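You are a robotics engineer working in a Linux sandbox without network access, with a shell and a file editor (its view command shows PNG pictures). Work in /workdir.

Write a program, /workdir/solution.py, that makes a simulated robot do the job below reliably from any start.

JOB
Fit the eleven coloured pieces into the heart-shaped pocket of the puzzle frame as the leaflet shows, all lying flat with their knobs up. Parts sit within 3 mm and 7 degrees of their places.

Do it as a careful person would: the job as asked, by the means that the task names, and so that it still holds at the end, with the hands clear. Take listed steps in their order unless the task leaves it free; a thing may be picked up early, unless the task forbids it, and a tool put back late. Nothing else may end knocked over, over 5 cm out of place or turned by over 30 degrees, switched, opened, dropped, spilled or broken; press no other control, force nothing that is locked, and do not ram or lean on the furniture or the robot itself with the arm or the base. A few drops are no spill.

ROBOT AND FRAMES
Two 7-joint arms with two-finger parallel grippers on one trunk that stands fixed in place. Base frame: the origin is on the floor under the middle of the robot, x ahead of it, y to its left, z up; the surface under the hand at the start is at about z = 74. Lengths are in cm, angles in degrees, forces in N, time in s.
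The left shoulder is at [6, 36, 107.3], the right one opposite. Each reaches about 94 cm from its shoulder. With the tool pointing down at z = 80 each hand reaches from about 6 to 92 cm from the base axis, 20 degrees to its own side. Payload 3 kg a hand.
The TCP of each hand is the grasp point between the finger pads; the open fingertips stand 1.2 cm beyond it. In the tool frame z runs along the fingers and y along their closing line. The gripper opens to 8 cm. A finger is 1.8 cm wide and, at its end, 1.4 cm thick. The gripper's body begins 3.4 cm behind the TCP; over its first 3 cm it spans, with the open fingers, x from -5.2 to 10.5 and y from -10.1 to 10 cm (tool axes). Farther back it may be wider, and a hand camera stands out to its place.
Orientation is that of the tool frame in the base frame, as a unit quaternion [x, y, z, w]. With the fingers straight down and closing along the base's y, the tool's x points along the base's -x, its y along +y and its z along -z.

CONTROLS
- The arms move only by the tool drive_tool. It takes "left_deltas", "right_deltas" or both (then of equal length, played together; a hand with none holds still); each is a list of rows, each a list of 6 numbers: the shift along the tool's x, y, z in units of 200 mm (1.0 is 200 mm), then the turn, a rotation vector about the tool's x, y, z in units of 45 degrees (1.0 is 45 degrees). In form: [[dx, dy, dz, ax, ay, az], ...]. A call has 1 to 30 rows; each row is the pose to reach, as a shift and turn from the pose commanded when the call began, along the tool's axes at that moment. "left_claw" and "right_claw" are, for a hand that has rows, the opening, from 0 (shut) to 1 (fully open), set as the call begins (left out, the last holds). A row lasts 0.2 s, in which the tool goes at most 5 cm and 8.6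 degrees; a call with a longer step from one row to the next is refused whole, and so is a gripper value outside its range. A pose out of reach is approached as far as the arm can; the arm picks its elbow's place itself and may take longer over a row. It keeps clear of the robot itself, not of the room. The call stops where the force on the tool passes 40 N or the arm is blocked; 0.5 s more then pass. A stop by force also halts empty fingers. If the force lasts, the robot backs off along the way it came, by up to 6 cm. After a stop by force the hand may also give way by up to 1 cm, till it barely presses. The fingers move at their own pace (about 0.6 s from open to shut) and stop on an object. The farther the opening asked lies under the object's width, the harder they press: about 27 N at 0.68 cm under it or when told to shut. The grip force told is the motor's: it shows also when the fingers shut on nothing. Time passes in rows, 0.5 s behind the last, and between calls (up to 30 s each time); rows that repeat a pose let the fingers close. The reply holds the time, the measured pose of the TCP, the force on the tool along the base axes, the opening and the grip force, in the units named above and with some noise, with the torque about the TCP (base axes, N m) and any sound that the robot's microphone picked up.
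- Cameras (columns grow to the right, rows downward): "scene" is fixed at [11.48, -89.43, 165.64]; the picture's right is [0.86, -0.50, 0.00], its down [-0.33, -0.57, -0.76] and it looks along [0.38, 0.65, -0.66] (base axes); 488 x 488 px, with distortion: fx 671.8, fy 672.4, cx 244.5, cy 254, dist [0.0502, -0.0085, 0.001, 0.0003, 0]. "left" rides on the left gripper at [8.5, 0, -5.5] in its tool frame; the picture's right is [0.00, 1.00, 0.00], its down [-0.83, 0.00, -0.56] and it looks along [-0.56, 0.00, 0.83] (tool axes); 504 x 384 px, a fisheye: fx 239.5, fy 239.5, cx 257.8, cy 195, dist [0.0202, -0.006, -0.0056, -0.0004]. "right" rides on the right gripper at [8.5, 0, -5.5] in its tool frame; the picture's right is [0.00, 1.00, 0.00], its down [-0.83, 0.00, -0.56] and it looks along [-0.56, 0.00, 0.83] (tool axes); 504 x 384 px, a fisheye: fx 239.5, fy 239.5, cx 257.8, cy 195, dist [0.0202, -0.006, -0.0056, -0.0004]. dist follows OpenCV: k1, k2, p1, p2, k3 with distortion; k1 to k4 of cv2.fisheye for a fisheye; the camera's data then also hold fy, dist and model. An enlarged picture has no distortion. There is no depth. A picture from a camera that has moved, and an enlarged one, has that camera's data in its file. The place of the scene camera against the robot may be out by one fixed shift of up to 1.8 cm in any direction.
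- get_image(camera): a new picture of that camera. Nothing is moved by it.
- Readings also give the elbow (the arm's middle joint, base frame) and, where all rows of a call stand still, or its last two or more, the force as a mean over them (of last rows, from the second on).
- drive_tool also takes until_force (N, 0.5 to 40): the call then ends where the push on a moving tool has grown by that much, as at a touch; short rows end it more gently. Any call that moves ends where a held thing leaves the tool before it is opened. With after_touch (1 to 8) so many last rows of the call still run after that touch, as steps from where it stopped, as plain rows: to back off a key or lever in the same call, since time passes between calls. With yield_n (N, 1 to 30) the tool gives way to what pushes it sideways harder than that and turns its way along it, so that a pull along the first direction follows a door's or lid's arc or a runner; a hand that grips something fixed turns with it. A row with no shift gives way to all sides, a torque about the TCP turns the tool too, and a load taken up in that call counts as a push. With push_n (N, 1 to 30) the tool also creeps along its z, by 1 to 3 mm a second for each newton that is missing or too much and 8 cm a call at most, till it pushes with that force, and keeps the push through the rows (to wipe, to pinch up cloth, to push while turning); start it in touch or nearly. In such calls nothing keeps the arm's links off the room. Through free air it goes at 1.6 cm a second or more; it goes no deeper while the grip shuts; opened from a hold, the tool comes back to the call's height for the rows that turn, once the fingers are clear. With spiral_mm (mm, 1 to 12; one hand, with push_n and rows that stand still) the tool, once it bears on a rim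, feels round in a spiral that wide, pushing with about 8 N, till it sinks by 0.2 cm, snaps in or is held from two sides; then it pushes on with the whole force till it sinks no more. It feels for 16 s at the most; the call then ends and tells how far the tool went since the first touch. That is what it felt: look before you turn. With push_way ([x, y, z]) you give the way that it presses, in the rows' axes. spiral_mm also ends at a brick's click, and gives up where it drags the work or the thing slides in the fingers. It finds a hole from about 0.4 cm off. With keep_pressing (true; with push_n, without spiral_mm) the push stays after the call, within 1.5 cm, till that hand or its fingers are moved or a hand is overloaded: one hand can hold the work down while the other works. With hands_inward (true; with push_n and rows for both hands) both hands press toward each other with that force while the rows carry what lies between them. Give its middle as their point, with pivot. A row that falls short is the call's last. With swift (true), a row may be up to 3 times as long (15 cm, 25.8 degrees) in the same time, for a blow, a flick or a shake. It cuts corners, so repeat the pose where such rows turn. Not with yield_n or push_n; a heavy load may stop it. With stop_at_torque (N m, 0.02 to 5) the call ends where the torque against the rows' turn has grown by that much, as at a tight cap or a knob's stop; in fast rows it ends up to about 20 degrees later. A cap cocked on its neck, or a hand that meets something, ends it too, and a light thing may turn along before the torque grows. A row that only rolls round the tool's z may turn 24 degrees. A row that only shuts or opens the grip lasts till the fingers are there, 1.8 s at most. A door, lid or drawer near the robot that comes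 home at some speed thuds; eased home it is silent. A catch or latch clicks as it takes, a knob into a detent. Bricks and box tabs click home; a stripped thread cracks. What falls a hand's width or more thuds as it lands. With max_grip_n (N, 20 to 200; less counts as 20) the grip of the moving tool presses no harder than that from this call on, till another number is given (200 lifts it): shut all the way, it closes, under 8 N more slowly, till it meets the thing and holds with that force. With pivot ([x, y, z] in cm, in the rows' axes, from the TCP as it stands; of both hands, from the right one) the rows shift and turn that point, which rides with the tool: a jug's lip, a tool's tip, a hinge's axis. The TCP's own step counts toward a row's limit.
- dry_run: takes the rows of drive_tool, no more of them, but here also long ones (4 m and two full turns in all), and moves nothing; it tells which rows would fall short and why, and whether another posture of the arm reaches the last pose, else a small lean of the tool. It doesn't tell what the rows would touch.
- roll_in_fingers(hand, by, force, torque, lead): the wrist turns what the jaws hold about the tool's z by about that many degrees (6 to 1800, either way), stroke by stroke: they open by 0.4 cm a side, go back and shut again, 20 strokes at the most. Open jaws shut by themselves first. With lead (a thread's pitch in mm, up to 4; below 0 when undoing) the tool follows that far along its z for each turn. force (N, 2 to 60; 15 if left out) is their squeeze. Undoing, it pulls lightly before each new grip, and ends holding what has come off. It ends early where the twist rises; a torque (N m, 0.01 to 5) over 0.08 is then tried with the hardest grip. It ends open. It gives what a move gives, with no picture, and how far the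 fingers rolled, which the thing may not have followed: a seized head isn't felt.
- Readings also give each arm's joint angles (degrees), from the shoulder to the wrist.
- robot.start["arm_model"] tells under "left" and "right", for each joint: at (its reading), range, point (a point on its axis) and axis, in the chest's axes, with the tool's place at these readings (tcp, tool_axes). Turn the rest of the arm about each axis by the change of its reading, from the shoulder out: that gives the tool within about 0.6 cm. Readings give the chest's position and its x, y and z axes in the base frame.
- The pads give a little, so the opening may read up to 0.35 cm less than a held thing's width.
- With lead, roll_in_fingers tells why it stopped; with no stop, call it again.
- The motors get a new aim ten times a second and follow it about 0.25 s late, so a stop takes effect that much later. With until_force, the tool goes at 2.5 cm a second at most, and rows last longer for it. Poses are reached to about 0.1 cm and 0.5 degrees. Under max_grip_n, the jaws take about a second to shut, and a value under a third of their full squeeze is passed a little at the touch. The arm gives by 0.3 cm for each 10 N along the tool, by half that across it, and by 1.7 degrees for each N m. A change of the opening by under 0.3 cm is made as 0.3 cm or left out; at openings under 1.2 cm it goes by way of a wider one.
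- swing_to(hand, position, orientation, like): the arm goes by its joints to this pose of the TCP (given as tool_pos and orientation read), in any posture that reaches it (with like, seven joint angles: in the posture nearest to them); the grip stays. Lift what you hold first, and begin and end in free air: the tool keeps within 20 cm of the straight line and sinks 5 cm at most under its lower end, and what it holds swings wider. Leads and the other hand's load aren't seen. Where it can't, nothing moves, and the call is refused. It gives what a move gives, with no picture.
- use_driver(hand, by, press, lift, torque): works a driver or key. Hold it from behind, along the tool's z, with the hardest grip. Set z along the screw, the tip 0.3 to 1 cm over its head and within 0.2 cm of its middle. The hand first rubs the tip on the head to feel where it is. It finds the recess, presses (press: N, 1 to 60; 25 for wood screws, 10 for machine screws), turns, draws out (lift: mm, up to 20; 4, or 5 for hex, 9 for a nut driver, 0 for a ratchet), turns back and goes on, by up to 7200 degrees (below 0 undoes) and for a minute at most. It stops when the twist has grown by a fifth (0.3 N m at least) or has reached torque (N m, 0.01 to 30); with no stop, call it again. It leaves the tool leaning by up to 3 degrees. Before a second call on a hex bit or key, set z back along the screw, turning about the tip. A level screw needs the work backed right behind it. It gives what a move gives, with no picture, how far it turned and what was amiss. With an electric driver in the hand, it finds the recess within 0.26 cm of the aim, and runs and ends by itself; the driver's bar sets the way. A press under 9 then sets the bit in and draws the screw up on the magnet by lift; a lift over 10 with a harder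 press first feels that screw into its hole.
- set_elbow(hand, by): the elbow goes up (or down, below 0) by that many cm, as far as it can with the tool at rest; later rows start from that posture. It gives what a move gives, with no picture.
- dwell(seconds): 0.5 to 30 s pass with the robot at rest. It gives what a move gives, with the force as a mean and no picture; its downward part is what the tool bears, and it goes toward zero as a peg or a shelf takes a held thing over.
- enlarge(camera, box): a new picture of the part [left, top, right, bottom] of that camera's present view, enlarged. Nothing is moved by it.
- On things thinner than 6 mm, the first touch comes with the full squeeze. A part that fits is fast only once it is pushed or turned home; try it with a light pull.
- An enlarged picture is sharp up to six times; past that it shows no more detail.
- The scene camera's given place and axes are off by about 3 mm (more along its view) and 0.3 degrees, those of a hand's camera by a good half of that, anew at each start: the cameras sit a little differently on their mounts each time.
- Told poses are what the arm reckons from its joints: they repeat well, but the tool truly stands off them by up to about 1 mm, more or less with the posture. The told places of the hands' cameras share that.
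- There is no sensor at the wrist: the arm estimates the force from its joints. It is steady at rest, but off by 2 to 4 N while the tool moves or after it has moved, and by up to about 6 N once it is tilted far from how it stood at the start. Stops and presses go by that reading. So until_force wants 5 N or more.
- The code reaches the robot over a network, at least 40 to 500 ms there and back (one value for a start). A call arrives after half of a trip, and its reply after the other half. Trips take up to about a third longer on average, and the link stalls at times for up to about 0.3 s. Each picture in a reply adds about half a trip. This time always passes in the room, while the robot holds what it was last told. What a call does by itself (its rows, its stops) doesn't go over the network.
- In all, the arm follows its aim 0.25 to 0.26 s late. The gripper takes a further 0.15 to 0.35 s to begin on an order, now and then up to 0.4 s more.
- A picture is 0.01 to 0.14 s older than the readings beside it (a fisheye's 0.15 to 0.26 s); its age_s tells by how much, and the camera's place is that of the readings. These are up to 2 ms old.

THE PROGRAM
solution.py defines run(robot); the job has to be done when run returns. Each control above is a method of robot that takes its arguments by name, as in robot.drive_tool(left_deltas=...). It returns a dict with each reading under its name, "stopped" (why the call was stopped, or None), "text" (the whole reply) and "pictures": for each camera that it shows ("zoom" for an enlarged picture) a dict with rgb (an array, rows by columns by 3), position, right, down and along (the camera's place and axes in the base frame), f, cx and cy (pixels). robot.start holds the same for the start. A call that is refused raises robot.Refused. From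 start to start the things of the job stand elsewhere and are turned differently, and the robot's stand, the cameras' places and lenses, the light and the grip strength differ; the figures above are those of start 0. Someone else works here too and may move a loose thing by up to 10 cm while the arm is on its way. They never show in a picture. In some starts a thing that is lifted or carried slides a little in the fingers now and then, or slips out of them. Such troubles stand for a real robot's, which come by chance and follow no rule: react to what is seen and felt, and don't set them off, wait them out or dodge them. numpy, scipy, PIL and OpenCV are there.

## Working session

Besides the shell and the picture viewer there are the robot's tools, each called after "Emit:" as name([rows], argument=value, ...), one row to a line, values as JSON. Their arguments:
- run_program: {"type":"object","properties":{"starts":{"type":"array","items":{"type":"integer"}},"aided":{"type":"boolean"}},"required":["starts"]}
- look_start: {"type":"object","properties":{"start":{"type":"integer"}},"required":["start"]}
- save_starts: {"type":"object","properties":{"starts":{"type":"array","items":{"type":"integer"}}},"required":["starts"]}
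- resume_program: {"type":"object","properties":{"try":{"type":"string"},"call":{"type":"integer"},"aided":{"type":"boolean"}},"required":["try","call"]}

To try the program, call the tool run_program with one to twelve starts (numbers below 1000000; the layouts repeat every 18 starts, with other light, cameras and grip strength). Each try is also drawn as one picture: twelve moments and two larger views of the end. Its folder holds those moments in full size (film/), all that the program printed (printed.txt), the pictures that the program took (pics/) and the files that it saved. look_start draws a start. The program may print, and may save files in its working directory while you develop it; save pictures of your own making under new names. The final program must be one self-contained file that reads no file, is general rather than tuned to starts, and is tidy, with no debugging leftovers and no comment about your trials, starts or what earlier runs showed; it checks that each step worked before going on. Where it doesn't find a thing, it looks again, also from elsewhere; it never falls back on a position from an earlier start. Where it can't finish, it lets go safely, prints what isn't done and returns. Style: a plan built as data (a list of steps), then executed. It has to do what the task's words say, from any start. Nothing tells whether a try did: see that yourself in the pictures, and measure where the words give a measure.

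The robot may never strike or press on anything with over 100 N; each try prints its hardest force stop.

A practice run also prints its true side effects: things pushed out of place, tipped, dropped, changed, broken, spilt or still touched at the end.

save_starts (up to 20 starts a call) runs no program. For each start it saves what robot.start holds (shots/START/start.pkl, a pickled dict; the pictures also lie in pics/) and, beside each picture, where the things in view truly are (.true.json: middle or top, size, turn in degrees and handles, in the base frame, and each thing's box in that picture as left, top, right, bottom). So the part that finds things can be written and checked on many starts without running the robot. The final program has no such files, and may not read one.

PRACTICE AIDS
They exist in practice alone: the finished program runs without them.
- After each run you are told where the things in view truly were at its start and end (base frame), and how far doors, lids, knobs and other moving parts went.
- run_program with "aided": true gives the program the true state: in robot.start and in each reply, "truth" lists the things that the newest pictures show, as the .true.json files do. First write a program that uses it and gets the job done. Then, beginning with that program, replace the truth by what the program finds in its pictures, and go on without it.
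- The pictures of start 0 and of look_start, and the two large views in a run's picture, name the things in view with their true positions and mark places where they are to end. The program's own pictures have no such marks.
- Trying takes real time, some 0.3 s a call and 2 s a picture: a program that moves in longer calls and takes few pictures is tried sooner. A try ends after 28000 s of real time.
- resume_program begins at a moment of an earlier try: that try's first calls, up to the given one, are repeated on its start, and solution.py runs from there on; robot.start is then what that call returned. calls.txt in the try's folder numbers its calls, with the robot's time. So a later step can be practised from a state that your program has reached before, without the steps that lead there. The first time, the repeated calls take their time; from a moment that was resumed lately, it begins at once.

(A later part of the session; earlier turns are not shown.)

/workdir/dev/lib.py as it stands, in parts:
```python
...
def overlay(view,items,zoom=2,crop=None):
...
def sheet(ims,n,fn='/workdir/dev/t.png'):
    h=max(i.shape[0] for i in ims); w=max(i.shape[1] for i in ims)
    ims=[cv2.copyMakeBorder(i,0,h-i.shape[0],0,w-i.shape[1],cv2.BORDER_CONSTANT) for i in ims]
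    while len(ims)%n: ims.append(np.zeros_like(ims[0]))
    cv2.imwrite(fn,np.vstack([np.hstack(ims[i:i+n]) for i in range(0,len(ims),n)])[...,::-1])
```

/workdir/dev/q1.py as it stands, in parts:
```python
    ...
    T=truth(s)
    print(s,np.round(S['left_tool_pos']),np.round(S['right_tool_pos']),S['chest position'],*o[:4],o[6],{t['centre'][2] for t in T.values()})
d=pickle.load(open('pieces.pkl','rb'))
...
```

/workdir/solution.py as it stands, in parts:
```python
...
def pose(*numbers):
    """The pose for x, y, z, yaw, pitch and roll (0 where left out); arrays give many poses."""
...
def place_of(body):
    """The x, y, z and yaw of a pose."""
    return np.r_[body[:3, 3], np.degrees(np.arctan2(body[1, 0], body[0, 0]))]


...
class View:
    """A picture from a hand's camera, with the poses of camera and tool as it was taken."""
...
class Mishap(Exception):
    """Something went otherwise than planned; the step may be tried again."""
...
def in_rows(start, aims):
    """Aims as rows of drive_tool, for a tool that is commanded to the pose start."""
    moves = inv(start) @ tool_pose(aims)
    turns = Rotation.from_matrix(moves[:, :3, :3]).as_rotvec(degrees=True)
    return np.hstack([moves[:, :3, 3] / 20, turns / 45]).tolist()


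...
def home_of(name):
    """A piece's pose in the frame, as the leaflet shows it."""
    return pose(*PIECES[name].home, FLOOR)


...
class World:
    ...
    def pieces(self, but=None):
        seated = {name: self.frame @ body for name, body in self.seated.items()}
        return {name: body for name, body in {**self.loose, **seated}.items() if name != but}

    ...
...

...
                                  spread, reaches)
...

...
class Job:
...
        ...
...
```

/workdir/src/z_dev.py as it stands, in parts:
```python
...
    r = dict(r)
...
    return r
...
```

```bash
    def visible(self, view, edges, body, name, others):
        """The edges of a body that neither the hand, the frame nor other pieces hide."""
        points = carry(body, edges.points)
        near = {other: at for other, at in others.items()
                if other != name and norm(points - at[:3, 3], axis=1).min(initial=99) < 9}
        kept = view.shows(points)
        kept &= ~hidden(view.eye, points, [body_solid(*item) for item in near.items()])
        kept &= ~hidden(view.eye, points, [knob_solid(at) for at in near.values()], 0.12)
        if name is not None:
            local, eye = carry(inv(self.frame), points), view.eye_from(self.frame)
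            on_top = local + (eye - local) * (RIM - local[:, 2:]) / (eye[2] - local[:, 2:])
            kept &= ((local[:, 2] > RIM) | (depth_in(BORDER, on_top[:, :2]) < 0)
                     | (depth_in(HEART, on_top[:, :2]) > 0.05))
        return edges.only(kept)

    def edges_of(self, view, name, body, held={}):
        """The visible edges of a piece, or of the frame if there is no name."""
        eye = view.eye_from(body)
        edges = frame_edges(eye) if name is None else piece_edges(name, eye)
        return self.visible(view, edges, body, name, {**self.pieces(), **held})

    def refine(self, view, name, body, spread, reaches, held={}):
        """A body's pose fitted to a view, and the share of its visible edges that fit."""
        edges = self.edges_of(view, name, body, held)
        change, share = fit_edges([view], [edges], lambda numbers: [body @ pose(*numbers)],
                                  spread, reaches)
        return body @ pose(*change), share

    def identify(self, view, name, xy):
        """The pose of a piece that lies on the table near xy; None if the view shows none."""
        guesses = pose(*xy, self.table, np.arange(0, 360, 5))
        ranked = view.rank([(body, self.edges_of(view, name, body)) for body in guesses], 0.22)
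        fits = []
        for body in ranked[:5]:
            body, _ = self.refine(view, name, body, (0.3, 0.3, 0.05, 4), (8, 5, 3))
            fits.append(self.refine(view, name, body, (0.2, 0.2, 0.05, 2), (3, 2, 2)))
        body, share = max(fits, key=lambda fit: fit[1])
        return body if share > 0.6 else None
EOF
python3 - <<'EOF'
s=open('a_data.py').read()
s=s.replace("RIM, FLOOR =","NOTCH = np.array([CUSP, LOBE[-1], (-LOBE[-1][0], LOBE[-1][1])])  # The rim's point between the lobes.\nRIM, FLOOR =")
open('a_data.py','w').write(s)
EOF
cat > g_job.py <<'EOF'


# ---------------------------------------------------------------------------------- The job

# Aims are given for the left hand; the right hand takes their mirror image.
REST = (39, 31, 102, 0, 0)
LOOKOUTS = [(54, 22, 120, 0, 0), (68, 24, 108, 0, 0), (46, 22, 108, 0, 0), (56, 30, 116, -25, 10)]
CALIBRATION_TURNS = [(75, 10), (-10, 0), (-95, 25), (-180, 35)]  # Yaw from the arm's line, tilt.
# Heights over the pocket's floor at which a piece halts on its way in.
STAIRS = (1.6, 1.4, 1.1, 0.9, 0.7, 0.45)
# Shifts and turns that are tried in turn where a piece meets an edge on its way in.
NUDGES = [(0, 0, 0), (0, 0, 0), (0.07, 0, 0), (-0.07, 0, 0), (0, 0.07, 0), (0, -0.07, 0),
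          (0, 0, 1.5), (0, 0, -1.5)]
ATTEMPTS = 12


class Job:
    """The steps of the plan, and the moves that they are made of."""

    def __init__(self, robot):
        self.arms = {name: Arm(robot, name) for name in ("left", "right")}
        self.world = World()
        self.arm = None  # The arm at work.
        self.held = None  # The name of the piece in its fingers,
        self.grip = None  # and that piece's pose in the tool frame.
        self.tried = []  # Grasps that the piece in turn has been given.
        self.calibrated = False

    # Moving

    def travel(self, arm, goal, opening=None):
        """Rise, go over everything to a goal and stay at a safe height there."""
        self.rise(arm)
        waypoints = self.world.route(arm, arm.aim, goal)
        if waypoints is None:
            raise Mishap(f"the {arm.name} hand finds no free way")
        arm.move(*waypoints, opening=opening)

    def rise(self, arm):
        aim = arm.aim
        if aim[2] < self.world.table + CRUISE - 0.3:
            aim[2] = self.world.table + CRUISE
            arm.move(aim, step=1.5)

    def go_to_post(self, arm, post):
        aim = np.array(post) * (1, arm.side, 1, arm.side, 1)
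        if norm(aim - arm.aim) > 1:
            self.travel(arm, aim)

    def make_way_for(self, arm):
        for other in self.arms.values():
            if other is not arm:
                self.go_to_post(other, REST)

    # Looking

    def survey(self):
        """Find the leaflet, the frame and all loose pieces, from further lookouts if need be."""
        world = self.world
        wanted = [name for name in PIECES if name not in world.seated and name != self.held]
        known, world.loose, frame_found = world.loose, {}, False
        for lookout in LOOKOUTS:
            for arm in sorted(self.arms.values(), key=lambda arm: arm is not self.arm):
                self.go_to_post(arm, lookout)
            views = {arm: arm.photograph() for arm in self.arms.values()}
            leaflet = spot_leaflet(views.values(), world.table)
            world.leaflet = world.leaflet if leaflet is None else leaflet
            frame_found = frame_found or self.find_frame(views)
            if world.leaflet is None or not frame_found:
                continue
            screens = [leaflet_solid(world.leaflet), world.frame_solid()]
            spots = spot_pieces(views.values(), world.table, screens)
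            for name in wanted:
                if name not in world.loose:
                    self.find_piece(views, name, spots[name], known.get(name))
            if len(world.loose) == len(wanted):
                sideways = [body[1, 3] for body in world.loose.values()] + [-28, 28]
                if np.isinf(world.sides[0]):
                    world.sides = (min(sideways) - 17, max(sideways) + 17)
                return
        missing = [name for name in wanted if name not in world.loose]
        raise Mishap("not found: " + ", ".join(missing if frame_found else ["frame"]))

    def best_placed(self, views, point):
        """The arms whose views show a point, the nearest first."""
        arms = [arm for arm, view in views.items() if view.shows(point[None])[0]]
        return sorted(arms, key=lambda arm: norm(views[arm].eye - point))

    def find_frame(self, views):
        rough = spot_frame(views.values(), self.world.table)
        for arm in [] if rough is None else self.best_placed(views, rough[:3, 3]):
            self.world.frame = rough
            view = arm.zoom(rough[:3, 3] + (0, 0, RIM), 16)
            frame, share = self.world.refine(view, None, rough, (0.5, 0.5, 0.3, 2), (12, 8, 4, 2))
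            if share > 0.5:
                self.world.frame = pose(*frame[:2, 3], self.world.table, place_of(frame)[3])
                return True
        return False

    def find_piece(self, views, name, spots, known):
        """Look closely at the patches of a piece's colour, unless it is still where it was."""
        if known is not None and any(norm(spot - known[:2, 3]) < 1.5 for spot in spots):
            self.world.loose[name] = known
            return
        for spot in spots[:4]:
            middle = np.r_[spot, self.world.table + THICKNESS]
            for arm in self.best_placed(views, middle)[:1]:
                body = self.world.identify(arm.zoom(middle, 5.5), name, spot)
                if body is not None:
                    self.world.loose[name] = body
                    return

    def over_frame(self, arm, height, turn, tilt):
        """An aim over the frame, as near to its middle as the arm reaches with ease."""
        line = self.world.frame[:2, 3] - arm.shoulder[:2]
        xy = arm.shoulder[:2] + unit(line) * min(norm(line), 68 + tilt / 4 * (turn < -150))
        yaw = np.degrees(np.arctan2(line[1], line[0])) + arm.side * turn
        return np.array([*xy, self.world.table + height, yaw, tilt])

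    def calibrate(self, hand):
        """Measure how a camera sits on its hand, and the table's height, on the frame's edges."""
        arm = self.arm = self.arms[hand]
        world, views = self.world, []
        self.make_way_for(arm)
        arm.mount_error = np.eye(4)
        for turn, tilt in CALIBRATION_TURNS:
            self.travel(arm, self.over_frame(arm, 20, turn, tilt))
            views.append(arm.zoom(world.frame[:3, 3] + (0, 0, RIM), 13))

        def placing(numbers):
            """The frame moves by four numbers, the camera by six, and each view a little more."""
            errors = numbers[4:10] + numbers[10:].reshape(-1, 6)
            return [view.camera @ inv(view.camera @ pose(*error)) @ world.frame @ pose(*numbers[:4])
                    for view, error in zip(views, errors)]

        spread = [0.5, 0.5, 0.04 if self.calibrated else 0.5, 2] + [0.2] * 6
        spread += [0.02, 0.02, 0.02, 0.04, 0.04, 0.04] * len(views)
        edges = [world.edges_of(view, None, world.frame) for view in views]
        numbers, share = fit_edges(views, edges, placing, spread, (16, 10, 6, 3, 2, 2))
        if share < 0.75:
            raise Mishap("the frame isn't where it was")
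        arm.mount_error = pose(*numbers[4:10])
        world.frame = world.frame @ pose(*numbers[:4])
        world.table, self.calibrated = world.frame[2, 3], True

    def inspect_pocket(self, view):
        """Measure the frame and the pieces in it anew; gives the share that fits of each."""
        world = self.world
        held = {self.held: view.tool @ self.grip} if self.held else {}
        frame, share = world.refine(view, None, world.frame, (0.2, 0.2, 0.03, 1),
                                    (8, 5, 3, 2, 2), held)
        if share < 0.6:
            raise Mishap("the frame isn't where it was")
        world.frame, shares = frame, {}
        for name, body in world.seated.items():
            body, shares[name] = world.refine(view, name, frame @ body, (0.03, 0.03, 0.002, 0.6),
                                              (4, 3, 2, 2), held)
            if shares[name] > 0.6:
                world.seated[name] = inv(frame) @ body
        return shares

    def inspect_grip(self, view=None):
        """Make sure that the piece is still held, and measure how it sits in the fingers."""
        arm, name, world = self.arm, self.held, self.world
        self.feel_grip()
        view = view or arm.zoom(carry(arm.tool @ self.grip, np.array([(0, 0, 1.2)]))[0], 4.2)

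        def refine(grip, spread, reaches):
            def placing(numbers):
                x, y, z, spin, pitch, roll = numbers
                return [view.tool @ pose(x, y, z, 0, pitch, roll) @ grip @ pose(0, 0, 0, spin)]

            edges = world.edges_of(view, name, view.tool @ grip)
            numbers, share = fit_edges([view], [edges], placing, spread, reaches)
            return inv(view.tool) @ placing(numbers)[0], share

        grip, share = refine(self.grip, (0.03, 0.015, 0.015, 0.7, 0.2, 0.1), (5, 3, 2, 2))
        if share < 0.75:
            slips = grid([0, 0.4, 0.8], range(-24, 25, 8), range(-20, 21, 10))
            guesses = (view.tool @ pose(0, 0, 0, 0, slips[:, 1]) @ self.grip
                       @ pose(0, 0, -slips[:, 0], slips[:, 2]))
            ranked = view.rank([(body, world.edges_of(view, name, body)) for body in guesses], 0.06)
            fits = [(grip, share)]
            for body in ranked[:6]:
                grip = inv(view.tool) @ body
                grip = pose(0, self.grip[1, 3] - grip[1, 3]) @ grip
                grip, _ = refine(grip, (0.2, 0.015, 0.2, 5, 4, 0.1), (10, 6, 4))
                fits.append(refine(grip, (0.1, 0.015, 0.1, 2, 2, 0.1), (3, 2, 2)))
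            grip, share = max(fits, key=lambda fit: fit[1])
        if share < 0.5:
            raise Mishap(f"the {name} piece can't be made out in the fingers")
        self.grip = grip

    def feel_grip(self):
        if not 1.0 < self.arm.opening < 1.5:
            name, self.held = self.held, None
            self.arm.set_fingers(WIDE)
            raise Mishap(f"the {name} piece isn't held by its knob")

    # Planning

    def grasp_costs(self, arm, name, body):
        """For each grasp, the cost of taking the piece at a pose and of putting it in its place."""
        world = self.world
        over_frame = body[2, 3] > world.table + FLOOR / 2
        take = world.cost(arm, body @ GRASPS, WIDE, name, over_frame)
        put = np.full(len(GRASPS), np.inf)
        able = np.isfinite(take)
        put[able] = world.cost(arm, world.frame @ home_of(name) @ GRASPS[able], NARROW, name, True)
        return take, 1.5 * put

    def choose_grasp(self, name):
        """An arm and a grasp that bring a piece to its place or, failing that, nearer."""
        world, body, options = self.world, self.world.loose[name], []
        for arm in self.arms.values():
            take, put = self.grasp_costs(arm, name, body)
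            starts = arm.aim_for(body @ GRASPS)
            ends = arm.aim_for(world.frame @ home_of(name) @ GRASPS)
            turning = np.abs(ends[:, 3] - starts[:, 3]) + np.abs(starts[:, 3] - arm.aim[3])
            for grasp in self.tried:
                take += 3 * np.exp(-norm(GRASPS - grasp, axis=(1, 2)) ** 2 / 0.1)
            for direct, costs in ((True, take + put + turning / 400), (False, take + 14)):
                for k in np.argsort(costs)[:12]:
                    options.append((costs[k], arm, GRASPS[k], starts[k], ends[k] if direct else None))
        for cost, arm, grasp, start, end in sorted(options, key=lambda option: option[0]):
            if np.isfinite(cost) and self.can_visit(arm, [start] if end is None else [start, end]):
                return arm, grasp
        raise Mishap(f"no hand reaches the {name} piece")

    def can_visit(self, arm, stops):
        """Whether an arm can come down on each of these aims in turn."""
        waypoints = [arm.aim]
        for stop in stops:
            route = self.world.route(arm, waypoints[-1], stop)
            if route is None:
                return False
            waypoints += [*route, stop]
        self.make_way_for(arm)
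        return arm.could_reach(waypoints[1:])

    def choose_spot(self):
        """A pose on the table for the held piece, if possible one from which it goes home."""
        arm, name, world = self.arm, self.held, self.world
        spots = world.free_spots(name)
        now = place_of(arm.command @ self.grip)[3]
        turns = np.arange(-180, 180, 20)
        bodies = pose(*spots.T[:, :, None], now + turns).reshape(-1, 4, 4)
        costs = (arm.strain(bodies @ inv(self.grip)) + norm(bodies[:, :2, 3] - (48, 0), axis=1) / 4
                 + np.tile(np.abs(turns), len(spots)) / 200)
        bodies = bodies[np.argsort(costs)[:150]]
        bodies = bodies[np.isfinite(world.cost(arm, bodies @ inv(self.grip), WIDE, name))][:24]

        def onward(body):
            costs = [sum(self.grasp_costs(other, name, body)).min() for other in self.arms.values()]
            return min(*costs, 14)

        for body in [*sorted(bodies[:8], key=onward), *bodies[8:]]:
            if self.can_visit(arm, [arm.aim_for(body @ inv(self.grip))]):
                return body
        raise Mishap(f"there is no free spot for the {name} piece")

    def can_deliver(self):
        """Whether the piece can go to its place the way it is held."""
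        tool = self.world.frame @ home_of(self.held) @ inv(self.grip)
        cost = self.world.cost(self.arm, tool[None], NARROW, self.held, True)[0]
        return 1.5 * cost < 14 and self.can_visit(self.arm, [self.arm.aim_for(tool)])

    # Handling

    def pick(self, name):
        """Take a loose piece by its knob and lift it."""
        world = self.world
        arm, grasp = self.choose_grasp(name)
        self.arm, expected = arm, world.loose.pop(name)
        self.travel(arm, arm.aim_for(expected @ grasp), WIDE)
        body = world.identify(arm.zoom(expected[:3, 3] + (0, 0, 1.2), 5), name, expected[:2, 3])
        if body is None:
            raise Mishap(f"the {name} piece isn't where it was")
        change = place_of(inv(expected) @ body)
        if norm(change[:2]) > 1.0 or abs(change[3]) > 8:
            world.loose[name] = body
            return
        self.tried.append(grasp)
        aim = arm.aim_for(body @ grasp)
        arm.move(aim + (0, 0, 2.5, 0, 0), step=1.5)
        arm.move(aim, step=0.5, until_force=15)
        arm.set_fingers(0)
        self.held, self.grip = name, inv(arm.tool) @ body
        self.feel_grip()
        view = arm.zoom(body[:3, 3] + (0, 0, 1.2), 4.2)
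        body, share = world.refine(view, name, body, (0.1, 0.1, 0.02, 2), (12, 8, 4, 2, 2))
        self.grip = inv(view.tool) @ body
        self.rise(arm)
        self.feel_grip()

    def let_go(self, opening):
        """Open the fingers and lift the hand away; gives the pose that the piece was left in."""
        body = self.arm.tool @ self.grip
        self.arm.set_fingers(opening)
        self.held = None
        self.rise(self.arm)
        return pose(*place_of(body))

    def set_down(self):
        """Lay the held piece on a free spot of the table."""
        arm, name = self.arm, self.held
        body = self.choose_spot()
        self.travel(arm, arm.aim_for(body @ inv(self.grip)))
        self.inspect_grip()
        aim = arm.aim_for(body @ inv(self.grip))
        arm.move(aim + (0, 0, 2.0, 0, 0), step=1.5)
        arm.move(aim, step=0.4, until_force=15)
        self.world.loose[name] = self.let_go(WIDE)

    def steer(self, body, bias):
        """Move the held piece to a pose, and learn from the arm's miss what to add next time.

        Gives that miss: x, y and z, and the turn about the vertical.
        """
        arm = self.arm
        aim = arm.aim_for(body @ inv(self.grip))
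        aim[:4] += bias
        arm.move(aim, step=1.0)
        miss = place_of(arm.tool @ self.grip) - place_of(body)
        miss[3] = wrap(miss[3])
        bias -= 0.5 * miss * (1, 1, 0, 1)
        return miss

    def lower_in(self, nudge):
        """Lower the held piece into its gap in small steps; False if it meets an edge."""
        arm, name, world = self.arm, self.held, self.world
        entry, seat, room = world.ways_in(name)
        entry = entry @ pose(*nudge[:2], 0, nudge[2])
        bias = np.zeros(4)
        self.steer(world.frame @ entry @ pose(0, 0, 1.9), np.zeros(4))
        self.inspect_grip()
        misses = []
        for height in STAIRS:
            for _ in range(4 if height == STAIRS[1] else 1):
                misses.append(self.steer(world.frame @ entry @ pose(0, 0, height), bias))
                if norm(misses[-1][:2]) + 0.05 * abs(misses[-1][3]) < max(0.5 * room, 0.035):
                    break
            if misses[-1][2] - misses[1 % len(misses)][2] > 0.16:
                self.steer(world.frame @ entry @ pose(0, 0, 1.9), bias)
                return False
        bias[2] = -misses[-1][2]
        self.inspect_grip()
        if lean_of(arm.tool @ self.grip) > 3 or self.height_in_pocket() > STAIRS[-1] + 0.2:
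            self.steer(world.frame @ entry @ pose(0, 0, 2.2), bias)
            return False
        for height in (0.2, 0.1, 0.02):
            self.steer(world.frame @ seat @ pose(0, 0, height), bias)
        return True

    def height_in_pocket(self):
        return (inv(self.world.frame) @ self.arm.tool @ self.grip)[2, 3] - FLOOR

    def insert(self):
        """Carry the held piece to the frame and put it in its place; False if it won't go in."""
        arm, name, world = self.arm, self.held, self.world
        self.travel(arm, arm.aim_for(world.frame @ home_of(name) @ inv(self.grip)))
        for nudge in NUDGES:
            middle = (world.frame @ home_of(name))[:3, 3] + (0, 0, THICKNESS)
            self.inspect_grip()
            self.inspect_pocket(arm.zoom(middle, 9))
            if self.lower_in(nudge):
                body = inv(world.frame) @ self.let_go(NARROW)
                world.seated[name] = pose(*body[:2, 3], FLOOR, place_of(body)[3])
                if self.inspect_pocket(arm.zoom(middle, 8))[name] < 0.6:
                    del world.seated[name]
                    raise Mishap(f"the {name} piece doesn't lie flat in its place")
                return True
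            self.rise(arm)
        return False

    # Steps

    def fit(self, name):
        """Bring a piece to its place, by way of the table where one grasp won't do."""
        self.tried = []
        for _ in range(6):
            if not self.held:
                self.pick(name)
            if self.held:
                if self.can_deliver() and self.insert():
                    return
                self.set_down()
        raise Mishap(f"the {name} piece doesn't go in")

    def check(self):
        """Look at the finished puzzle from above."""
        arm, world = self.arm, self.world
        self.travel(arm, self.over_frame(arm, 16, -180, 25))
        shares = self.inspect_pocket(arm.zoom(world.frame[:3, 3] + (0, 0, RIM), 11))
        for name, body in world.seated.items():
            error = place_of(inv(home_of(name)) @ body)
            print(f"{name}: {10 * norm(error[:2]):.1f} mm, {error[3]:.1f} degrees from its place"
                  f" {shares[name]:.2f}")

    def withdraw(self):
        for arm in sorted(self.arms.values(), key=lambda arm: arm is not self.arm):
            self.go_to_post(arm, REST)

    def carry_out(self, step, *arguments):
        """Do a step; after a mishap, look over the table again and try once more."""
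        for attempt in range(ATTEMPTS):
            try:
                if attempt and step != "survey":
                    self.survey()
                getattr(self, step)(*arguments)
                return True
            except Mishap as mishap:
                print(" ".join([step, *arguments]) + f": {mishap}")
        return False


def run(robot):
    job = Job(robot)
    for index, step in enumerate(PLAN):
        if not job.carry_out(*step):
            print("Not done:", "; ".join(" ".join(left) for left in PLAN[index:]))
            return
    print("All eleven pieces lie in their places.")
EOF
cat > z_dev.py <<'EOF'


# ======================= development harness (not part of the final program) =======================
import pickle as _pk, time as _time, traceback as _tb
_LOG = []; _T = {'clock': 0.0}
np.set_printoptions(suppress=True, precision=2, linewidth=200)
_say = open('trace.txt', 'w')
def _note(*a):
    print('%6.1f' % _T['clock'], *a, file=_say, flush=True)
class _Spy:
    def __init__(s, r): s._r = r; s.start = r.start; s.Refused = r.Refused; _LOG.append(('start', {}, _pack(r.start)))
    def __getattr__(s, n):
        f = getattr(s._r, n)
        def g(**k):
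            r = f(**k); _LOG.append((n, k, _pack(r))); _T['clock'] = r.get('clock', _T['clock']); _T['n'] = len(_LOG) - 1
            if r.get('stopped'): _note('STOP', r['stopped'])
            if n == 'dry_run' and any('short' in key for key in r): _note('dry', r['text'][:300].replace('\n', ' '))
            for h, sd in (('left', 1), ('right', -1)):
                if h + '_elbow' in r: _T['elbow' + h] = max(_T.get('elbow' + h, 0), sd * r[h + '_elbow'][1]); _T['low' + h] = min(_T.get('low' + h, 200), r[h + '_elbow'][2])
            return r
        return g
def _pack(r):
    r = dict(r)
    if r.get('pictures'): r['pictures'] = {c: dict(p, rgb=cv2.imencode('.png', p['rgb'])[1]) for c, p in r['pictures'].items()}
    return r
def _wrap(cls, name, show):
    f = getattr(cls, name)
    def g(s, *a, **k):
        before = show(s, a, None, None) if getattr(show, 'pre', False) else None
        r = f(s, *a, **k); t = show(s, a, r, before)
        if t is not None: _note('#%d' % _T.get('n', 0), name, *t)
        return r
    setattr(cls, name, g)
def _grip(s, a, r, before):
    if before is None: return s.grip.copy()
    d = inv(before) @ s.grip
    return [s.held, 'change', place_of(d), 'lean %.1f' % lean_of(d), 'share', _T['share']]
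_grip.pre = True
_fe = fit_edges
def fit_edges(*a):
    r = _fe(*a); _T['share'] = round(float(r[1]), 2); return r
_wrap(Job, 'inspect_grip', _grip)
_wrap(Job, 'calibrate', lambda s, a, r, b: [a[0], s.arm.mount_error[:3, 3], Rotation.from_matrix(s.arm.mount_error[:3, :3]).as_rotvec(degrees=True), place_of(s.world.frame), _T['share']])
_wrap(Job, 'survey', lambda s, a, r, b: [place_of(s.world.frame), place_of(s.world.leaflet), np.array(s.world.sides), {n: place_of(b).round(1).tolist() for n, b in s.world.loose.items()}])
_wrap(Job, 'choose_grasp', lambda s, a, r, b: [a[0], r[0].name, r[0].aim_for(s.world.loose[a[0]] @ r[1]), r[0].aim_for(s.world.frame @ home_of(a[0]) @ r[1])])
_wrap(Job, 'choose_spot', lambda s, a, r, b: [place_of(r)])
_wrap(Job, 'pick', lambda s, a, r, b: [a[0], s.held, s.arm.opening, _T['share'], s.held and (s.grip @ [0, 0, 2.65, 1])[:3], s.arm.reading[s.arm.name + '_joint angles']])
_wrap(Job, 'steer', lambda s, a, r, b: ['h %.2f' % ((inv(s.world.frame) @ a[0])[2, 3] - FLOOR), r * (10, 10, 10, 1), s.arm.reading[s.arm.name + '_ft_force']])
_wrap(Job, 'lower_in', lambda s, a, r, b: [s.held, a[0], r])
_wrap(Job, 'inspect_pocket', lambda s, a, r, b: [place_of(s.world.frame), ' '.join('%s(%.1f %.1f %.1f|%.0f)' % (n[:3], *(place_of(inv(home_of(n)) @ s.world.seated[n])[[0, 1, 3]] * (10, 10, 1)), 100 * r[n]) for n in r)])
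_wrap(World, 'ways_in', lambda s, a, r, b: [a[0], *[place_of(inv(home_of(a[0])) @ x)[[0, 1, 3]] * (10, 10, 1) for x in r[:2]], 'room %.2f' % (10 * r[2])])
_wrap(World, 'identify', lambda s, a, r, b: [a[1], None if r is None else place_of(r), _T['share']] if r is None or a[0].eye[2] < 100 else None)
_M = Mishap.__init__
def _mi(s, *a): _M(s, *a); _note('#%d' % _T.get('n', 0), 'MISHAP', *a)
Mishap.__init__ = _mi
_run = run
def run(robot):
    t = _time.time()
    try: _run(_Spy(robot))
    finally:
        _pk.dump(_LOG, open('log.pkl', 'wb'))
        print('real %.0f s, cpu %.0f s' % (_time.time() - t, _time.process_time()), {k: round(v, 1) for k, v in _T.items()})
EOF
cat > /workdir/dev/build.sh <<'EOF'
#!/bin/bash
# build.sh [final]
cd /workdir/src
if [ "$1" = final ]; then cat [a-y]_*.py > ../solution.py; else cat [a-z]_*.py > ../solution.py; fi
python3 -m py_compile ../solution.py && rm -rf ../__pycache__
EOF
chmod +x ../dev/build.sh; sed -i 's/^ATTEMPTS = 12/ATTEMPTS = 2/' g_job.py; ../dev/build.sh
cd ../dev; cat > p1.py <<'EOF'
exec(open('lib.py').read())
from layouts import truth
LEAF={5:(101.6,-10.3,-90),6:(100.4,-14.4,-88),7:(96.4,-1.6,-88),9:(96.3,-3.9,-90),10:(93.4,-20.1,-87),11:(101.7,2.3,-90),13:(99.1,15.8,-90),16:(94.7,-11.2,-86)}
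class R: pass
def setup(s):
    r=R(); r.start=pickle.load(open(f'../shots/{s}/start.pkl','rb')); j=Job(r); T=truth(s); w=j.world
    f=T['puzzle frame']; w.frame=pose(*f['centre'][:2],74,f['yaw'])
    l=(*T['leaflet']['centre'][:2],T['leaflet']['yaw']) if 'leaflet' in T else LEAF.get(s,(f['centre'][0]+28,-70,-90))
    w.leaflet=pose(*l[:2],74,l[2]+90)@pose(-9.6)
    w.loose={n:true_pose(n,T[n]) for n in PIECES}
    ys=[b[1,3] for b in w.loose.values()]+[-28,28]; w.sides=(min(ys)-17,max(ys)+17)
    return j
def mv(self,*wp,**k): self.command=tool_pose(np.array(wp[-1]))
Arm.move=mv; Arm.could_reach=lambda s,w:True
if __name__=='__main__':
  for s in map(int,sys.argv[1:]):
    j=setup(s); w=j.world; out=[]; t0=time.time()
    for h,a in j.arms.items(): j.go_to_post(a,LOOKOUTS[0])
    for h,a in j.arms.items():
        j.make_way_for(a)
        for tt in CALIBRATION_TURNS: j.travel(a,j.over_frame(a,20,*tt))
    for n in PIECES:
        o=n[:3]+':'
        try:
            for k in range(5):
                a,g=j.choose_grasp(n); j.arm=a; b=w.loose.pop(n); j.travel(a,a.aim_for(b@g)); j.held=n; j.grip=inv(g)
                o+='%s%.0f'%(a.name[0],a.aim[4])
                if j.can_deliver():
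                    j.travel(a,a.aim_for(w.frame@home_of(n)@g)); e,st,room=w.ways_in(n); w.seated[n]=st; j.held=None
                    if s==0: o+='[%.2f]'%room
                    break
                b=j.choose_spot(); j.travel(a,a.aim_for(b@g)); w.loose[n]=b; j.held=None; o+='>(%.0f,%.0f)'%tuple(b[:2,3])
            else: o+='FAIL'
        except Mishap as m: o+=' MISHAP '+str(m); j.held=None; w.loose.pop(n,None)
        out.append(o)
    try: j.travel(j.arm,j.over_frame(j.arm,16,-180,25)); j.withdraw()
    except Mishap as m: out.append(str(m))
    print(s,' '.join(out),'%.0fs'%(time.time()-t0),flush=True)
EOF
export OMP_NUM_THREADS=1 OPENBLAS_NUM_THREADS=1; (python3 p1.py 0 1 2 3 4 5 6 7 8 > o1.txt 2>&1 &  python3 p1.py 9 10 11 12 13 14 15 16 17 > o2.txt 2>&1; wait); cat o1.txt o2.txt
```

```text
0 bro:l-0[0.16] blu:r-0[0.16] bla:l-0[0.17] pin:r-0[0.15] ora:l-0[0.16] whi:l-0[0.17] gre:r-0[0.11] pur:r-0[0.09] tea:l-0[0.10] yel:r-0[0.08] red:l-0[0.06] 7s
1 bro:l-0 blu:r-0 bla:l8 pin:l-0 ora:r-0 whi:l-0 gre:r-0 pur:r-0 tea:l-0 yel:r-0 red:l-0 6s
2 bro:l8 blu:r-0 bla:l-0 pin:l-0 ora:r-0 whi:l-0 gre:r-0 pur:r8 tea:l-0 yel:r-0 red:l-0 6s
3 bro:l-0 blu:r-0 bla:l-0 pin:l-0 ora:r8 whi:l8 gre:r-0 pur:r-0 tea:l-0 yel:r-0 red:l-0 6s
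4 bro:r-0 blu:r-0 bla:l-0 pin:l-0 ora:r-0 whi:r-0 gre:r-0 pur:r-0 tea:r-0 yel:r-0 red:l-0 7s
5 bro:r-0 blu:r-0 bla:l-0 pin:l22 ora:r-0 whi:l-0 gre:r-0 pur:r-0 tea:l8 yel:r-0 red:l22>(48,0)r-0 13s
6 bro:l8 blu:r-0 bla:l22 pin:l-0>(48,0)r-0 ora:r8 whi:r-0 gre:r-0 pur:r-0 tea:l-0>(48,0)r15 yel:r-0 red:l35>(48,0)r15 24s
7 bro:l-0 blu:l-0 bla:l-0 pin:l-0 ora:r15 whi: MISHAP no hand reaches the white piece gre:r-0 pur:r-0 tea:l-0 yel:r-0 red:l-0 6s
8 bro:l15 blu:r-0 bla:l-0 pin:l-0 ora:r-0 whi:l-0 gre:r-0 pur:r-0 tea:l-0 yel:r-0 red:l-0 5s
9 bro:l-0 blu:r-0 bla:l-0 pin:l-0 ora:r-0 whi:l-0 gre:l-0 pur:r-0 tea:l-0 yel:r-0 red:l-0 6s
10 bro:l8 blu:r-0 bla:l-0 pin:l-0 ora:r-0 whi:l15 gre:r-0 pur:r-0 tea:r-0 yel:r-0 red:l-0 6s
11 bro:l29 blu:r-0 bla:l-0 pin:r-0 ora:r15 whi:l15 gre:r-0 pur:r8 tea:l15 yel:r8 red:l8>(48,0)l22 11s
12 bro:l15 blu:r-0 bla:r-0 pin:l-0 ora:r-0 whi:l-0 gre:r-0 pur:r-0 tea:l-0 yel:r-0 red:l-0 6s
13 bro:l-0 blu:l-0 bla:l-0 pin:l-0 ora:r22 whi:l-0 gre:r8 pur:r15 tea:l-0 yel:r29>(48,0)l15 red:l-0 12s
14 bro:l-0 blu:r8 bla:l-0 pin:l8 ora:r-0 whi:l8 gre:r-0 pur:r-0 tea:l8 yel:r-0 red:r8 5s
15 bro:l-0 blu:r-0 bla:r-0 pin:l8 ora:r-0 whi:l8 gre:r-0 pur:r-0 tea:r-0 yel:r-0 red:l15 6s
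16 bro:l-0 blu: MISHAP no hand reaches the blue piece bla:l-0 pin:r-0 ora:r-0 whi:r-0 gre:r-0 pur:r-0 tea:r-0 yel:r-0 red: MISHAP no hand reaches the red piece 7s
17 bro:l-0 blu:r-0 bla:l-0 pin:r-0 ora:r-0 whi:l-0 gre:r-0 pur:r-0 tea:l-0 yel:r-0 red:r-0 7s
```

Emit:
run_program(starts=[1])

```text
start 1: the program ran to its end; ended at 489 s after 291 calls; force stops 0; side effects: none; picture: runs/011_start1/film.png
truly, at the start (base frame, cm): puzzle frame middle [66.7, -0.3, 74.9], turned -91.0 degrees; puzzle piece middle [62.8, 30.3, 75.5], turned 155.0 degrees; puzzle piece middle [76.0, -22.7, 75.5], turned -117.0 degrees; puzzle piece middle [51.0, 1.3, 75.5], turned 152.0 degrees; puzzle piece middle [69.7, -36.5, 75.5], turned 14.0 degrees; puzzle piece middle [57.9, -39.7, 75.5], turned 96.0 degrees; puzzle piece middle [62.5, -23.7, 75.5], turned -47.0 degrees; puzzle piece middle [66.5, 20.1, 75.5], turned -158.0 degrees; puzzle piece middle [48.4, -23.5, 75.5], turned 133.0 degrees; puzzle piece middle [75.2, 34.3, 75.5], turned 90.0 degrees; puzzle piece middle [39.4, 27.9, 75.5], turned 14.0 degrees; puzzle piece middle [75.5, 19.3, 75.5], turned -40.0 degrees; leaflet middle [93.5, 0.7, 87.3], turned -89.0 degrees
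truly, at the end (base frame, cm): puzzle frame middle [66.7, -0.3, 74.9], turned -91.0 degrees; puzzle piece middle [62.8, 30.3, 75.5], turned 155.0 degrees; puzzle piece middle [76.0, -22.7, 75.5], turned -117.0 degrees; puzzle piece middle [51.0, 1.3, 75.5], turned 152.0 degrees; puzzle piece middle [71.3, -6.8, 76.6], turned -92.0 degrees; puzzle piece middle [68.2, 5.7, 76.6], turned -90.0 degrees; puzzle piece middle [68.0, -5.2, 76.6], turned -92.0 degrees; puzzle piece middle [68.4, 0.5, 76.6], turned -91.0 degrees; puzzle piece middle [65.0, 3.6, 76.6], turned -91.0 degrees; puzzle piece middle [64.2, -4.4, 76.6], turned -91.0 degrees; puzzle piece middle [65.1, -0.7, 76.6], turned -91.0 degrees; puzzle piece middle [61.4, 0.0, 76.6], turned -91.0 degrees; leaflet middle [93.5, 0.7, 87.3], turned -89.0 degrees
fit teal: the teal piece isn't where it was
fit teal: the teal piece isn't where it was
Not done: fit teal; fit yellow; fit red; check; withdraw
real 518 s, cpu 30 s {'clock': 488.6, 'n': 291, 'elbowleft': 41.7, 'lowleft': 117.0, 'elbowright': 53.6, 'lowright': 111.5, 'share': 0.6}
```

```bash
cd /workdir/runs/011_start1; cut -c1-210 trace.txt | sed -n '1,50p'; echo ...; grep -v steer trace.txt | cut -c1-260 | tail -22
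```

```text
   4.7 #16 survey [ 66.66  -0.3   74.   -90.64] [83.75  0.25 74.    2.  ] [-56.69  50.81] {'brown': [75.7, 19.6, 73.9, -39.6], 'blue': [47.9, -23.4, 74.0, 133.0], 'black': [39.5, 28.1, 73.1, 13.9], 'pink': [74.
  35.8 #25 calibrate left [-0.15  0.03 -0.23] [-0.05  0.04 -0.15] [ 66.77  -0.34  73.95 -90.64] 1.0
  59.0 #34 calibrate right [0.03 0.   0.07] [0.01 0.02 0.02] [ 66.72  -0.28  73.97 -90.69] 1.0
  66.8 #36 choose_grasp brown left [75.73 19.6  76.58  0.36 -0.  ] [ 61.77  -0.01  77.62 -50.69  -0.  ]
  70.6 #38 identify brown [ 75.87  19.48  73.99 -39.48] 0.28
  80.2 #43 pick brown brown 1.18 0.97 [ 0. -0. -0.] [-2.3, 49.6, 20.0, 83.7, -19.7, 50.4, 24.3]
  83.5 #46 inspect_grip brown change [-0.01 -0.    0.01  0.06] lean 0.0 share 0.96
  83.5 #47 inspect_pocket [ 66.81  -0.33  73.96 -90.62] 
  83.5 #47 ways_in brown [-0.   1.6  0. ] [-0.  -0.6  0. ] room 1.60
  86.8 #48 steer h 1.90 [-0.81  0.16  0.28 -0.26] [1.2, 0.4, -1.2]
  86.8 #49 inspect_grip brown change [0.   0.01 0.   0.14] lean 0.0 share 0.94
  89.0 #50 steer h 1.60 [-0.55 -0.07  0.8  -0.11] [0.8, 1.1, -1.9]
  90.6 #51 steer h 1.40 [ 0.15 -0.87 -0.   -0.11] [0.5, 1.3, -1.1]
  92.2 #52 steer h 1.40 [-0.35  0.23  0.1  -0.11] [0.4, 1.1, -0.9]
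  93.8 #53 steer h 1.10 [-0.25  0.33  0.2  -0.11] [-0.3, 1.6, -0.5]
  95.4 #54 steer h 0.90 [ 0.45 -0.57  0.5  -0.11] [0.2, 2.0, -1.4]
  97.0 #55 steer h 0.70 [-0.35 -0.07  0.4   0.35] [0.9, 0.2, -0.9]
  98.7 #56 steer h 0.45 [-0.23 -0.22  0.6  -0.11] [1.0, 0.0, 0.4]
  98.7 #57 inspect_grip brown change [-0.   -0.    0.    0.03] lean 0.0 share 0.86
 100.8 #58 steer h 0.20 [ 0.04  0.17 -0.29 -0.08] [1.1, 1.2, 1.2]
 102.4 #59 steer h 0.10 [ 0.04  0.07  0.71 -0.08] [0.8, 1.4, 3.5]
 104.0 #60 steer h 0.02 [ 0.14  0.07  1.41 -0.08] [0.1, 2.2, 5.6]
 104.0 #60 lower_in brown (0, 0, 0) True
 108.1 #63 inspect_pocket [ 66.8   -0.36  73.97 -90.63] bro(0.6 -0.1 -0.0|95)
 112.5 #65 choose_grasp blue right [ 47.94 -23.37  76.61  37.99  -0.  ] [ 65.24   3.06  77.62 174.37  -0.  ]
 115.4 #67 identify blue [ 48.01 -23.26  74.04 132.76] 0.99
 125.0 #72 pick blue blue 1.18 0.95 [-0.01 -0.    0.11] [-11.8, 12.9, 25.7, 148.6, -15.8, 20.5, -9.8]
 130.5 #75 inspect_grip blue change [-0.    0.01  0.    0.22] lean 0.0 share 0.94
 130.5 #76 inspect_pocket [ 66.74  -0.31  74.03 -90.7 ] bro(0.2 -1.6 -0.0|96)
 130.5 #76 ways_in blue [1.  0.6 0. ] [ 0.2 -0.8  0. ] room 1.66
 133.7 #77 steer h 1.90 [-0.21  0.36 -0.1  -0.08] [0.7, 1.0, -1.1]
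 133.7 #78 inspect_grip blue change [-0.    0.    0.    0.08] lean 0.0 share 0.91
 135.8 #79 steer h 1.60 [-0.3   0.38  0.01  0.  ] [1.3, 1.5, -0.2]
 137.4 #80 steer h 1.40 [-0.1  -0.82  0.11  0.  ] [-0.4, 0.9, -1.0]
 139.1 #81 steer h 1.10 [-0.6  -0.08  0.11  0.  ] [0.2, 0.6, -1.7]
 140.7 #82 steer h 0.90 [0.4  0.18 0.31 0.  ] [1.0, -0.1, -2.2]
 142.3 #83 steer h 0.70 [ 0.6   0.12 -0.39  0.  ] [-0.6, 0.1, -2.1]
 143.9 #84 steer h 0.45 [-0.2  -0.18  0.11  0.  ] [-0.1, -0.5, -0.6]
 143.9 #85 inspect_grip blue change [0.01 0.01 0.   0.12] lean 0.0 share 0.94
 146.0 #86 steer h 0.20 [-0.2  -0.37 -0.15  0.12] [-0.5, 0.4, -0.3]
 147.6 #87 steer h 0.10 [-0.2  -0.41 -0.35  0.12] [-0.2, 0.8, -0.8]
 149.2 #88 steer h 0.02 [-0.2  -0.41  0.45  0.12] [-0.3, 0.9, -0.8]
 149.2 #88 lower_in blue (0, 0, 0) True
 152.9 #91 inspect_pocket [ 66.72  -0.3   74.02 -90.62] bro(0.0 -1.9 0.3|99) blu(-0.7 -1.0 0.2|88)
 159.7 #93 choose_grasp black left [39.53 28.2  75.89 48.9   8.  ] [ 65.21  -0.93  77.79 -55.62   8.  ]
 162.8 #95 identify black [39.56 27.89 73.98 13.97] 0.29
 172.7 #100 pick black black 1.22 1.0 [-0.  -0.   0.1] [-32.8, 2.2, 45.8, 162.9, 16.3, 20.0, 46.2]
 177.3 #103 inspect_grip black change [-0.   -0.   -0.    0.06] lean 0.0 share 0.96
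 177.3 #104 inspect_pocket [ 66.78  -0.33  73.98 -90.64] bro(0.0 -1.9 0.3|53) blu(-0.5 0.7 0.0|91)
 177.3 #104 ways_in black [ 0.6 -1.   0. ] [-0.6 -1.2  0. ] room 1.62
...
 388.7 #231 ways_in green [1.  2.6 2. ] [-0.4 -0.6  0. ] room 0.89
 392.1 #233 inspect_grip green change [ 0.   -0.   -0.    0.02] lean 0.0 share 0.91
 404.0 #241 inspect_grip green change [-0.04 -0.04  0.02  0.79] lean 0.4 share 0.75
 409.9 #244 lower_in green (0, 0, 0) True
 413.4 #247 inspect_pocket [ 66.72  -0.3   73.97 -90.62] bro(0.1 -0.9 -0.1|78) blu(-1.3 0.3 -0.1|67) bla(-0.3 -0.6 -0.2|80) pin(0.7 -0.3 -0.1|88) ora(-0.8 -0.5 0.1|18) whi(-0.1 0.6 -0.4|73) gre(-0.1 -0.1 -0.4|76)
 413.4 #248 choose_grasp purple right [ 69.75 -36.54  76.65  63.92  -0.  ] [ 71.44  -6.78  77.62 -40.62  -0.  ]
 419.2 #250 identify purple [ 69.74 -36.44  74.    13.97] 0.52
 428.9 #255 pick purple purple 1.18 0.99 [-0.02  0.01  0.06] [-135.4, -50.6, 129.5, 103.8, 50.1, 51.1, -93.7]
 433.4 #258 inspect_grip purple change [-0.   -0.    0.   -0.06] lean 0.0 share 0.99
 433.4 #259 inspect_pocket [ 66.7   -0.31  73.96 -90.71] bro(0.1 -0.9 -0.1|55) blu(-1.0 0.2 -0.1|95) bla(-0.6 -1.0 -0.1|83) pin(0.3 -0.7 -0.4|78) ora(-0.2 -0.1 0.2|72) whi(-0.1 0.6 -0.4|59) gre(0.0 -0.3 -1.1|90)
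 433.4 #259 ways_in purple [ 0.2 -0.6 -0.5] [ 0.6 -0.6 -1. ] room 0.25
 436.9 #261 inspect_grip purple change [-0.   -0.    0.   -0.08] lean 0.0 share 0.99
 452.2 #271 inspect_grip purple change [ 0.    0.    0.   -0.03] lean 0.0 share 0.91
 457.5 #274 lower_in purple (0, 0, 0) True
 461.2 #277 inspect_pocket [ 66.71  -0.31  73.96 -90.66] bro(0.1 -0.9 -0.1|0) blu(-0.9 0.3 -0.1|86) bla(-0.4 -0.8 -0.2|79) pin(0.2 -0.9 -0.6|79) ora(-0.2 -0.1 0.2|0) whi(-0.4 0.3 -0.1|61) gre(-0.1 -0.5 -1.3|86) pur(0.9 -0.3 -0.8|94)
 466.0 #279 choose_grasp teal left [ 50.93   1.79  76.63 -77.37  -0.  ] [72.34  5.68 77.61 39.34 -0.  ]
 469.8 #281 identify teal None 0.32
 469.8 #281 MISHAP the teal piece isn't where it was
 476.7 #287 survey [ 66.69  -0.24  73.97 -90.68] [83.75  0.5  73.97  1.  ] [-56.69  50.81] {'teal': [50.9, 1.5, 74.0, 152.6], 'yellow': [76.1, -22.8, 74.0, -116.6], 'red': [63.0, 30.5, 73.9, 154.8]}
 484.9 #289 choose_grasp teal left [ 50.95   1.54  76.62 -77.44  -0.  ] [72.32  5.74 77.62 39.32 -0.  ]
 488.6 #291 identify teal None 0.57
 488.6 #291 MISHAP the teal piece isn't where it was
```

View /workdir/runs/011_start1/film.png

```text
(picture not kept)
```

```bash
cd /workdir/src; python3 - <<'EOF'
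s=open('z_dev.py').read()
s=s.replace("""            r = f(**k); _LOG.append((n, k, _pack(r)));""","""            j = _JOB[0]; st = _copy.deepcopy(dict(world=vars(j.world), held=j.held, grip=j.grip, arms={h: (a.mount_error, a.opening) for h, a in j.arms.items()})) if n in ('enlarge', 'get_image') else None
            r = f(**k); _LOG.append((n, k, _pack(r), st));""")
s=s.replace("_LOG = [];","import copy as _copy\n_JOB = []; _LOG = [];")
s=s.replace("_M = Mishap.__init__","_J = Job.__init__\ndef _ji(s, r): _JOB.append(s); _J(s, r)\nJob.__init__ = _ji\n_M = Mishap.__init__")
s=s.replace("_LOG.append(('start', {}, _pack(r.start)))","_LOG.append(('start', {}, _pack(r.start), None))")
open('z_dev.py','w').write(s)
EOF
cd ../dev; ./build.sh; cat >> lib.py <<'EOF'
def unpack(r):
    r=dict(r)
    if r.get('pictures'): r['pictures']={c:dict(p,rgb=cv2.imdecode(p['rgb'],1)) for c,p in r['pictures'].items()}
    return r
def loadlog(run): return pickle.load(open(glob.glob(f'/workdir/runs/{run}*/log.pkl')[0],'rb'))
class Fake: pass
def at(L,i):
    """job and view as at call i"""
    n,k,r,st=L[i]; r=unpack(r); h=k['camera']; f=Fake(); f.start=unpack(L[0][2]); j=Job(f)
    import copy; st=copy.deepcopy(st); vars(j.world).update(st['world']); j.held=st['held']; j.grip=st['grip']; j.arm=j.arms[h]
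    j.arm.reading=[e[2] for e in L[:i] if h+'_tool_pos' in e[2]][-1]; j.arm.mount_error=st['arms'][h][0]
    return j,View(list(r['pictures'].values())[0],*st['arms'][h])
EOF
cat > replay.py <<'EOF'
import sys,pickle,glob,os,cv2
run=glob.glob(f'/workdir/runs/{sys.argv[1]}*')[0]; L=pickle.load(open(run+'/log.pkl','rb'))
os.makedirs('/tmp/rp',exist_ok=True); os.chdir('/tmp/rp')
def unpack(r):
    r=dict(r)
    if r.get('pictures'): r['pictures']={c:dict(p,rgb=cv2.imdecode(p['rgb'],1)) for c,p in r['pictures'].items()}
    return r
class R:
    Refused=ValueError; start=unpack(L[0][2]); i=0
    def __getattr__(s,n):
        def g(**k):
            R.i+=1; assert L[R.i][0]==n,(R.i,n,L[R.i][0]); return unpack(L[R.i][2])
        return g
exec(open('/workdir/solution.py').read()); run(R())
EOF
python3 replay.py 011 && cp /tmp/rp/log.pkl ../runs/011_start1/log.pkl
cat > v4.py <<'EOF'
exec(open('lib.py').read())
L=loadlog('011'); ims=[]
j,v=at(L,281); w=j.world
b=pose(50.9,1.5,w.table,152.6); b,q=w.refine(v,'teal',b,(.3,.3,.05,4),(20,12,8,5,3,2,2)); print(place_of(b),q); ims.append(overlay(v,[(w.edges_of(v,'teal',b),b)]))
j,v=at(L,277); w=j.world
ims.append(overlay(v,[(w.edges_of(v,None,w.frame),w.frame)]+[(w.edges_of(v,n,b),b) for n,b in w.pieces().items() if n in w.seated]))
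sheet(ims,2)
for i in (63,91,247,277):
    j,v=at(L,i); w=j.world; F,q=w.refine(v,None,w.frame,(.2,.2,.3,1),(8,5,3,2,2)); w.frame=F; print(i,place_of(F),q)
    for n,b in w.seated.items():
        b,q=w.refine(v,n,F@pose(0,0,.12)@b,(.1,.1,.2,1),(8,5,3,2,2)); print('   ',n,place_of(inv(F@home_of(n))@b),round(q,2))
for i,e in enumerate(L):
    if e[0]=='drive_tool' and i%9==0 and 'right_deltas' in e[1]: r=e[2]; print(i,r['right_tool_pos'],r['right_elbow'],r['right_joint angles'])
EOF
python3 v4.py
```

```text
fit teal: the teal piece isn't where it was
fit teal: the teal piece isn't where it was
Not done: fit teal; fit yellow; fit red; check; withdraw
real 29 s, cpu 46 s {'clock': 488.6, 'n': 291, 'elbowleft': 41.7, 'lowleft': 117.0, 'elbowright': 53.6, 'lowright': 111.5, 'share': 0.6}
[ 50.954   1.524  73.996 152.457] 0.5980011104941702
63 [ 66.802  -0.362  73.97  -90.632] 1.0
    brown [-0.023 -0.053  0.122  0.01 ] 0.98
91 [ 66.716  -0.3    74.021 -90.627] 0.9984488107549122
    brown [-0.012 -0.145  0.049  0.235] 0.98
    blue [-0.08  -0.014  0.1    0.082] 0.98
247 [ 66.739  -0.311  73.954 -90.625] 0.9921104536489149
    brown [-0.043 -0.101  0.207 -0.121] 0.93
    blue [-0.063 -0.048  0.194 -0.116] 0.82
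    black [-0.106 -0.042  0.352 -0.087] 0.79
    pink [ 0.04  -0.061  0.04  -0.074] 0.82
    orange [-0.075  0.005  0.189  0.195] 0.51
    white [-0.063 -0.057  0.168  0.184] 0.94
    green [-0.043 -0.097  0.13  -0.862] 0.99
277 [ 66.726  -0.323  73.94  -90.664] 1.0
    brown [ 0.012 -0.094  0.121 -0.119] 0.0
    blue [-0.154 -0.053  0.141  0.156] 0.77
    black [-0.04  -0.084 -0.052 -0.238] 0.83
    pink [ 0.102 -0.096 -0.195 -0.611] 0.87
    orange [-0.024 -0.01   0.12   0.249] 0.0
    white [-0.072 -0.062  0.171  0.204] 0.85
    green [-0.069 -0.124  0.139 -1.164] 0.9
    purple [-0.    -0.128  0.145 -1.034] 0.97
27 [64.62, -1.58, 93.94] [28.18, -27.01, 129.49] [17.5, 32.9, 13.0, 92.0, 3.0, 58.7, 71.8]
72 [47.92, -23.3, 82.57] [20.7, -35.41, 136.49] [-11.8, 12.9, 25.7, 148.6, -15.8, 20.5, -9.8]
81 [65.18, 3.02, 78.9] [36.2, -29.29, 117.8] [2.6, 59.6, 40.1, 83.5, -44.0, 53.5, -118.5]
90 [65.09, 3.13, 82.59] [35.59, -30.01, 119.69] [0.7, 56.6, 43.1, 84.7, -43.5, 56.5, -118.0]
171 [57.45, -39.6, 82.6] [23.7, -45.1, 133.21] [-40.5, 24.6, 33.8, 132.7, -28.0, 29.6, 14.5]
180 [68.85, 5.5, 78.86] [37.29, -27.89, 111.9] [3.1, 72.3, 50.8, 66.7, -55.3, 64.4, -118.2]
189 [68.56, 5.55, 82.61] [37.09, -28.71, 113.99] [1.1, 69.2, 53.6, 69.1, -55.1, 67.0, -118.2]
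225 [62.27, -23.65, 76.62] [26.7, -18.42, 125.4] [-129.0, -44.0, 143.1, 116.3, 46.0, 35.5, -20.8]
234 [68.26, -5.24, 79.26] [25.79, -12.8, 118.78] [-120.0, -58.1, 137.7, 88.0, 46.6, 52.8, 40.5]
243 [67.95, -5.04, 77.75] [25.8, -12.29, 118.0] [-119.5, -59.7, 137.7, 88.0, 48.0, 51.6, 43.0]
252 [69.77, -36.5, 76.66] [32.1, -21.11, 120.13] [-139.1, -56.1, 134.8, 101.5, 54.0, 46.9, -95.5]
270 [71.32, -6.81, 78.12] [26.31, -11.1, 113.09] [-116.8, -71.3, 123.8, 79.6, 62.3, 62.7, 37.4]
288 [39.08, -31.04, 102.03] [-5.79, -16.79, 130.91] [-42.4, -52.3, 49.2, 157.3, 40.1, 68.7, -24.1]
```

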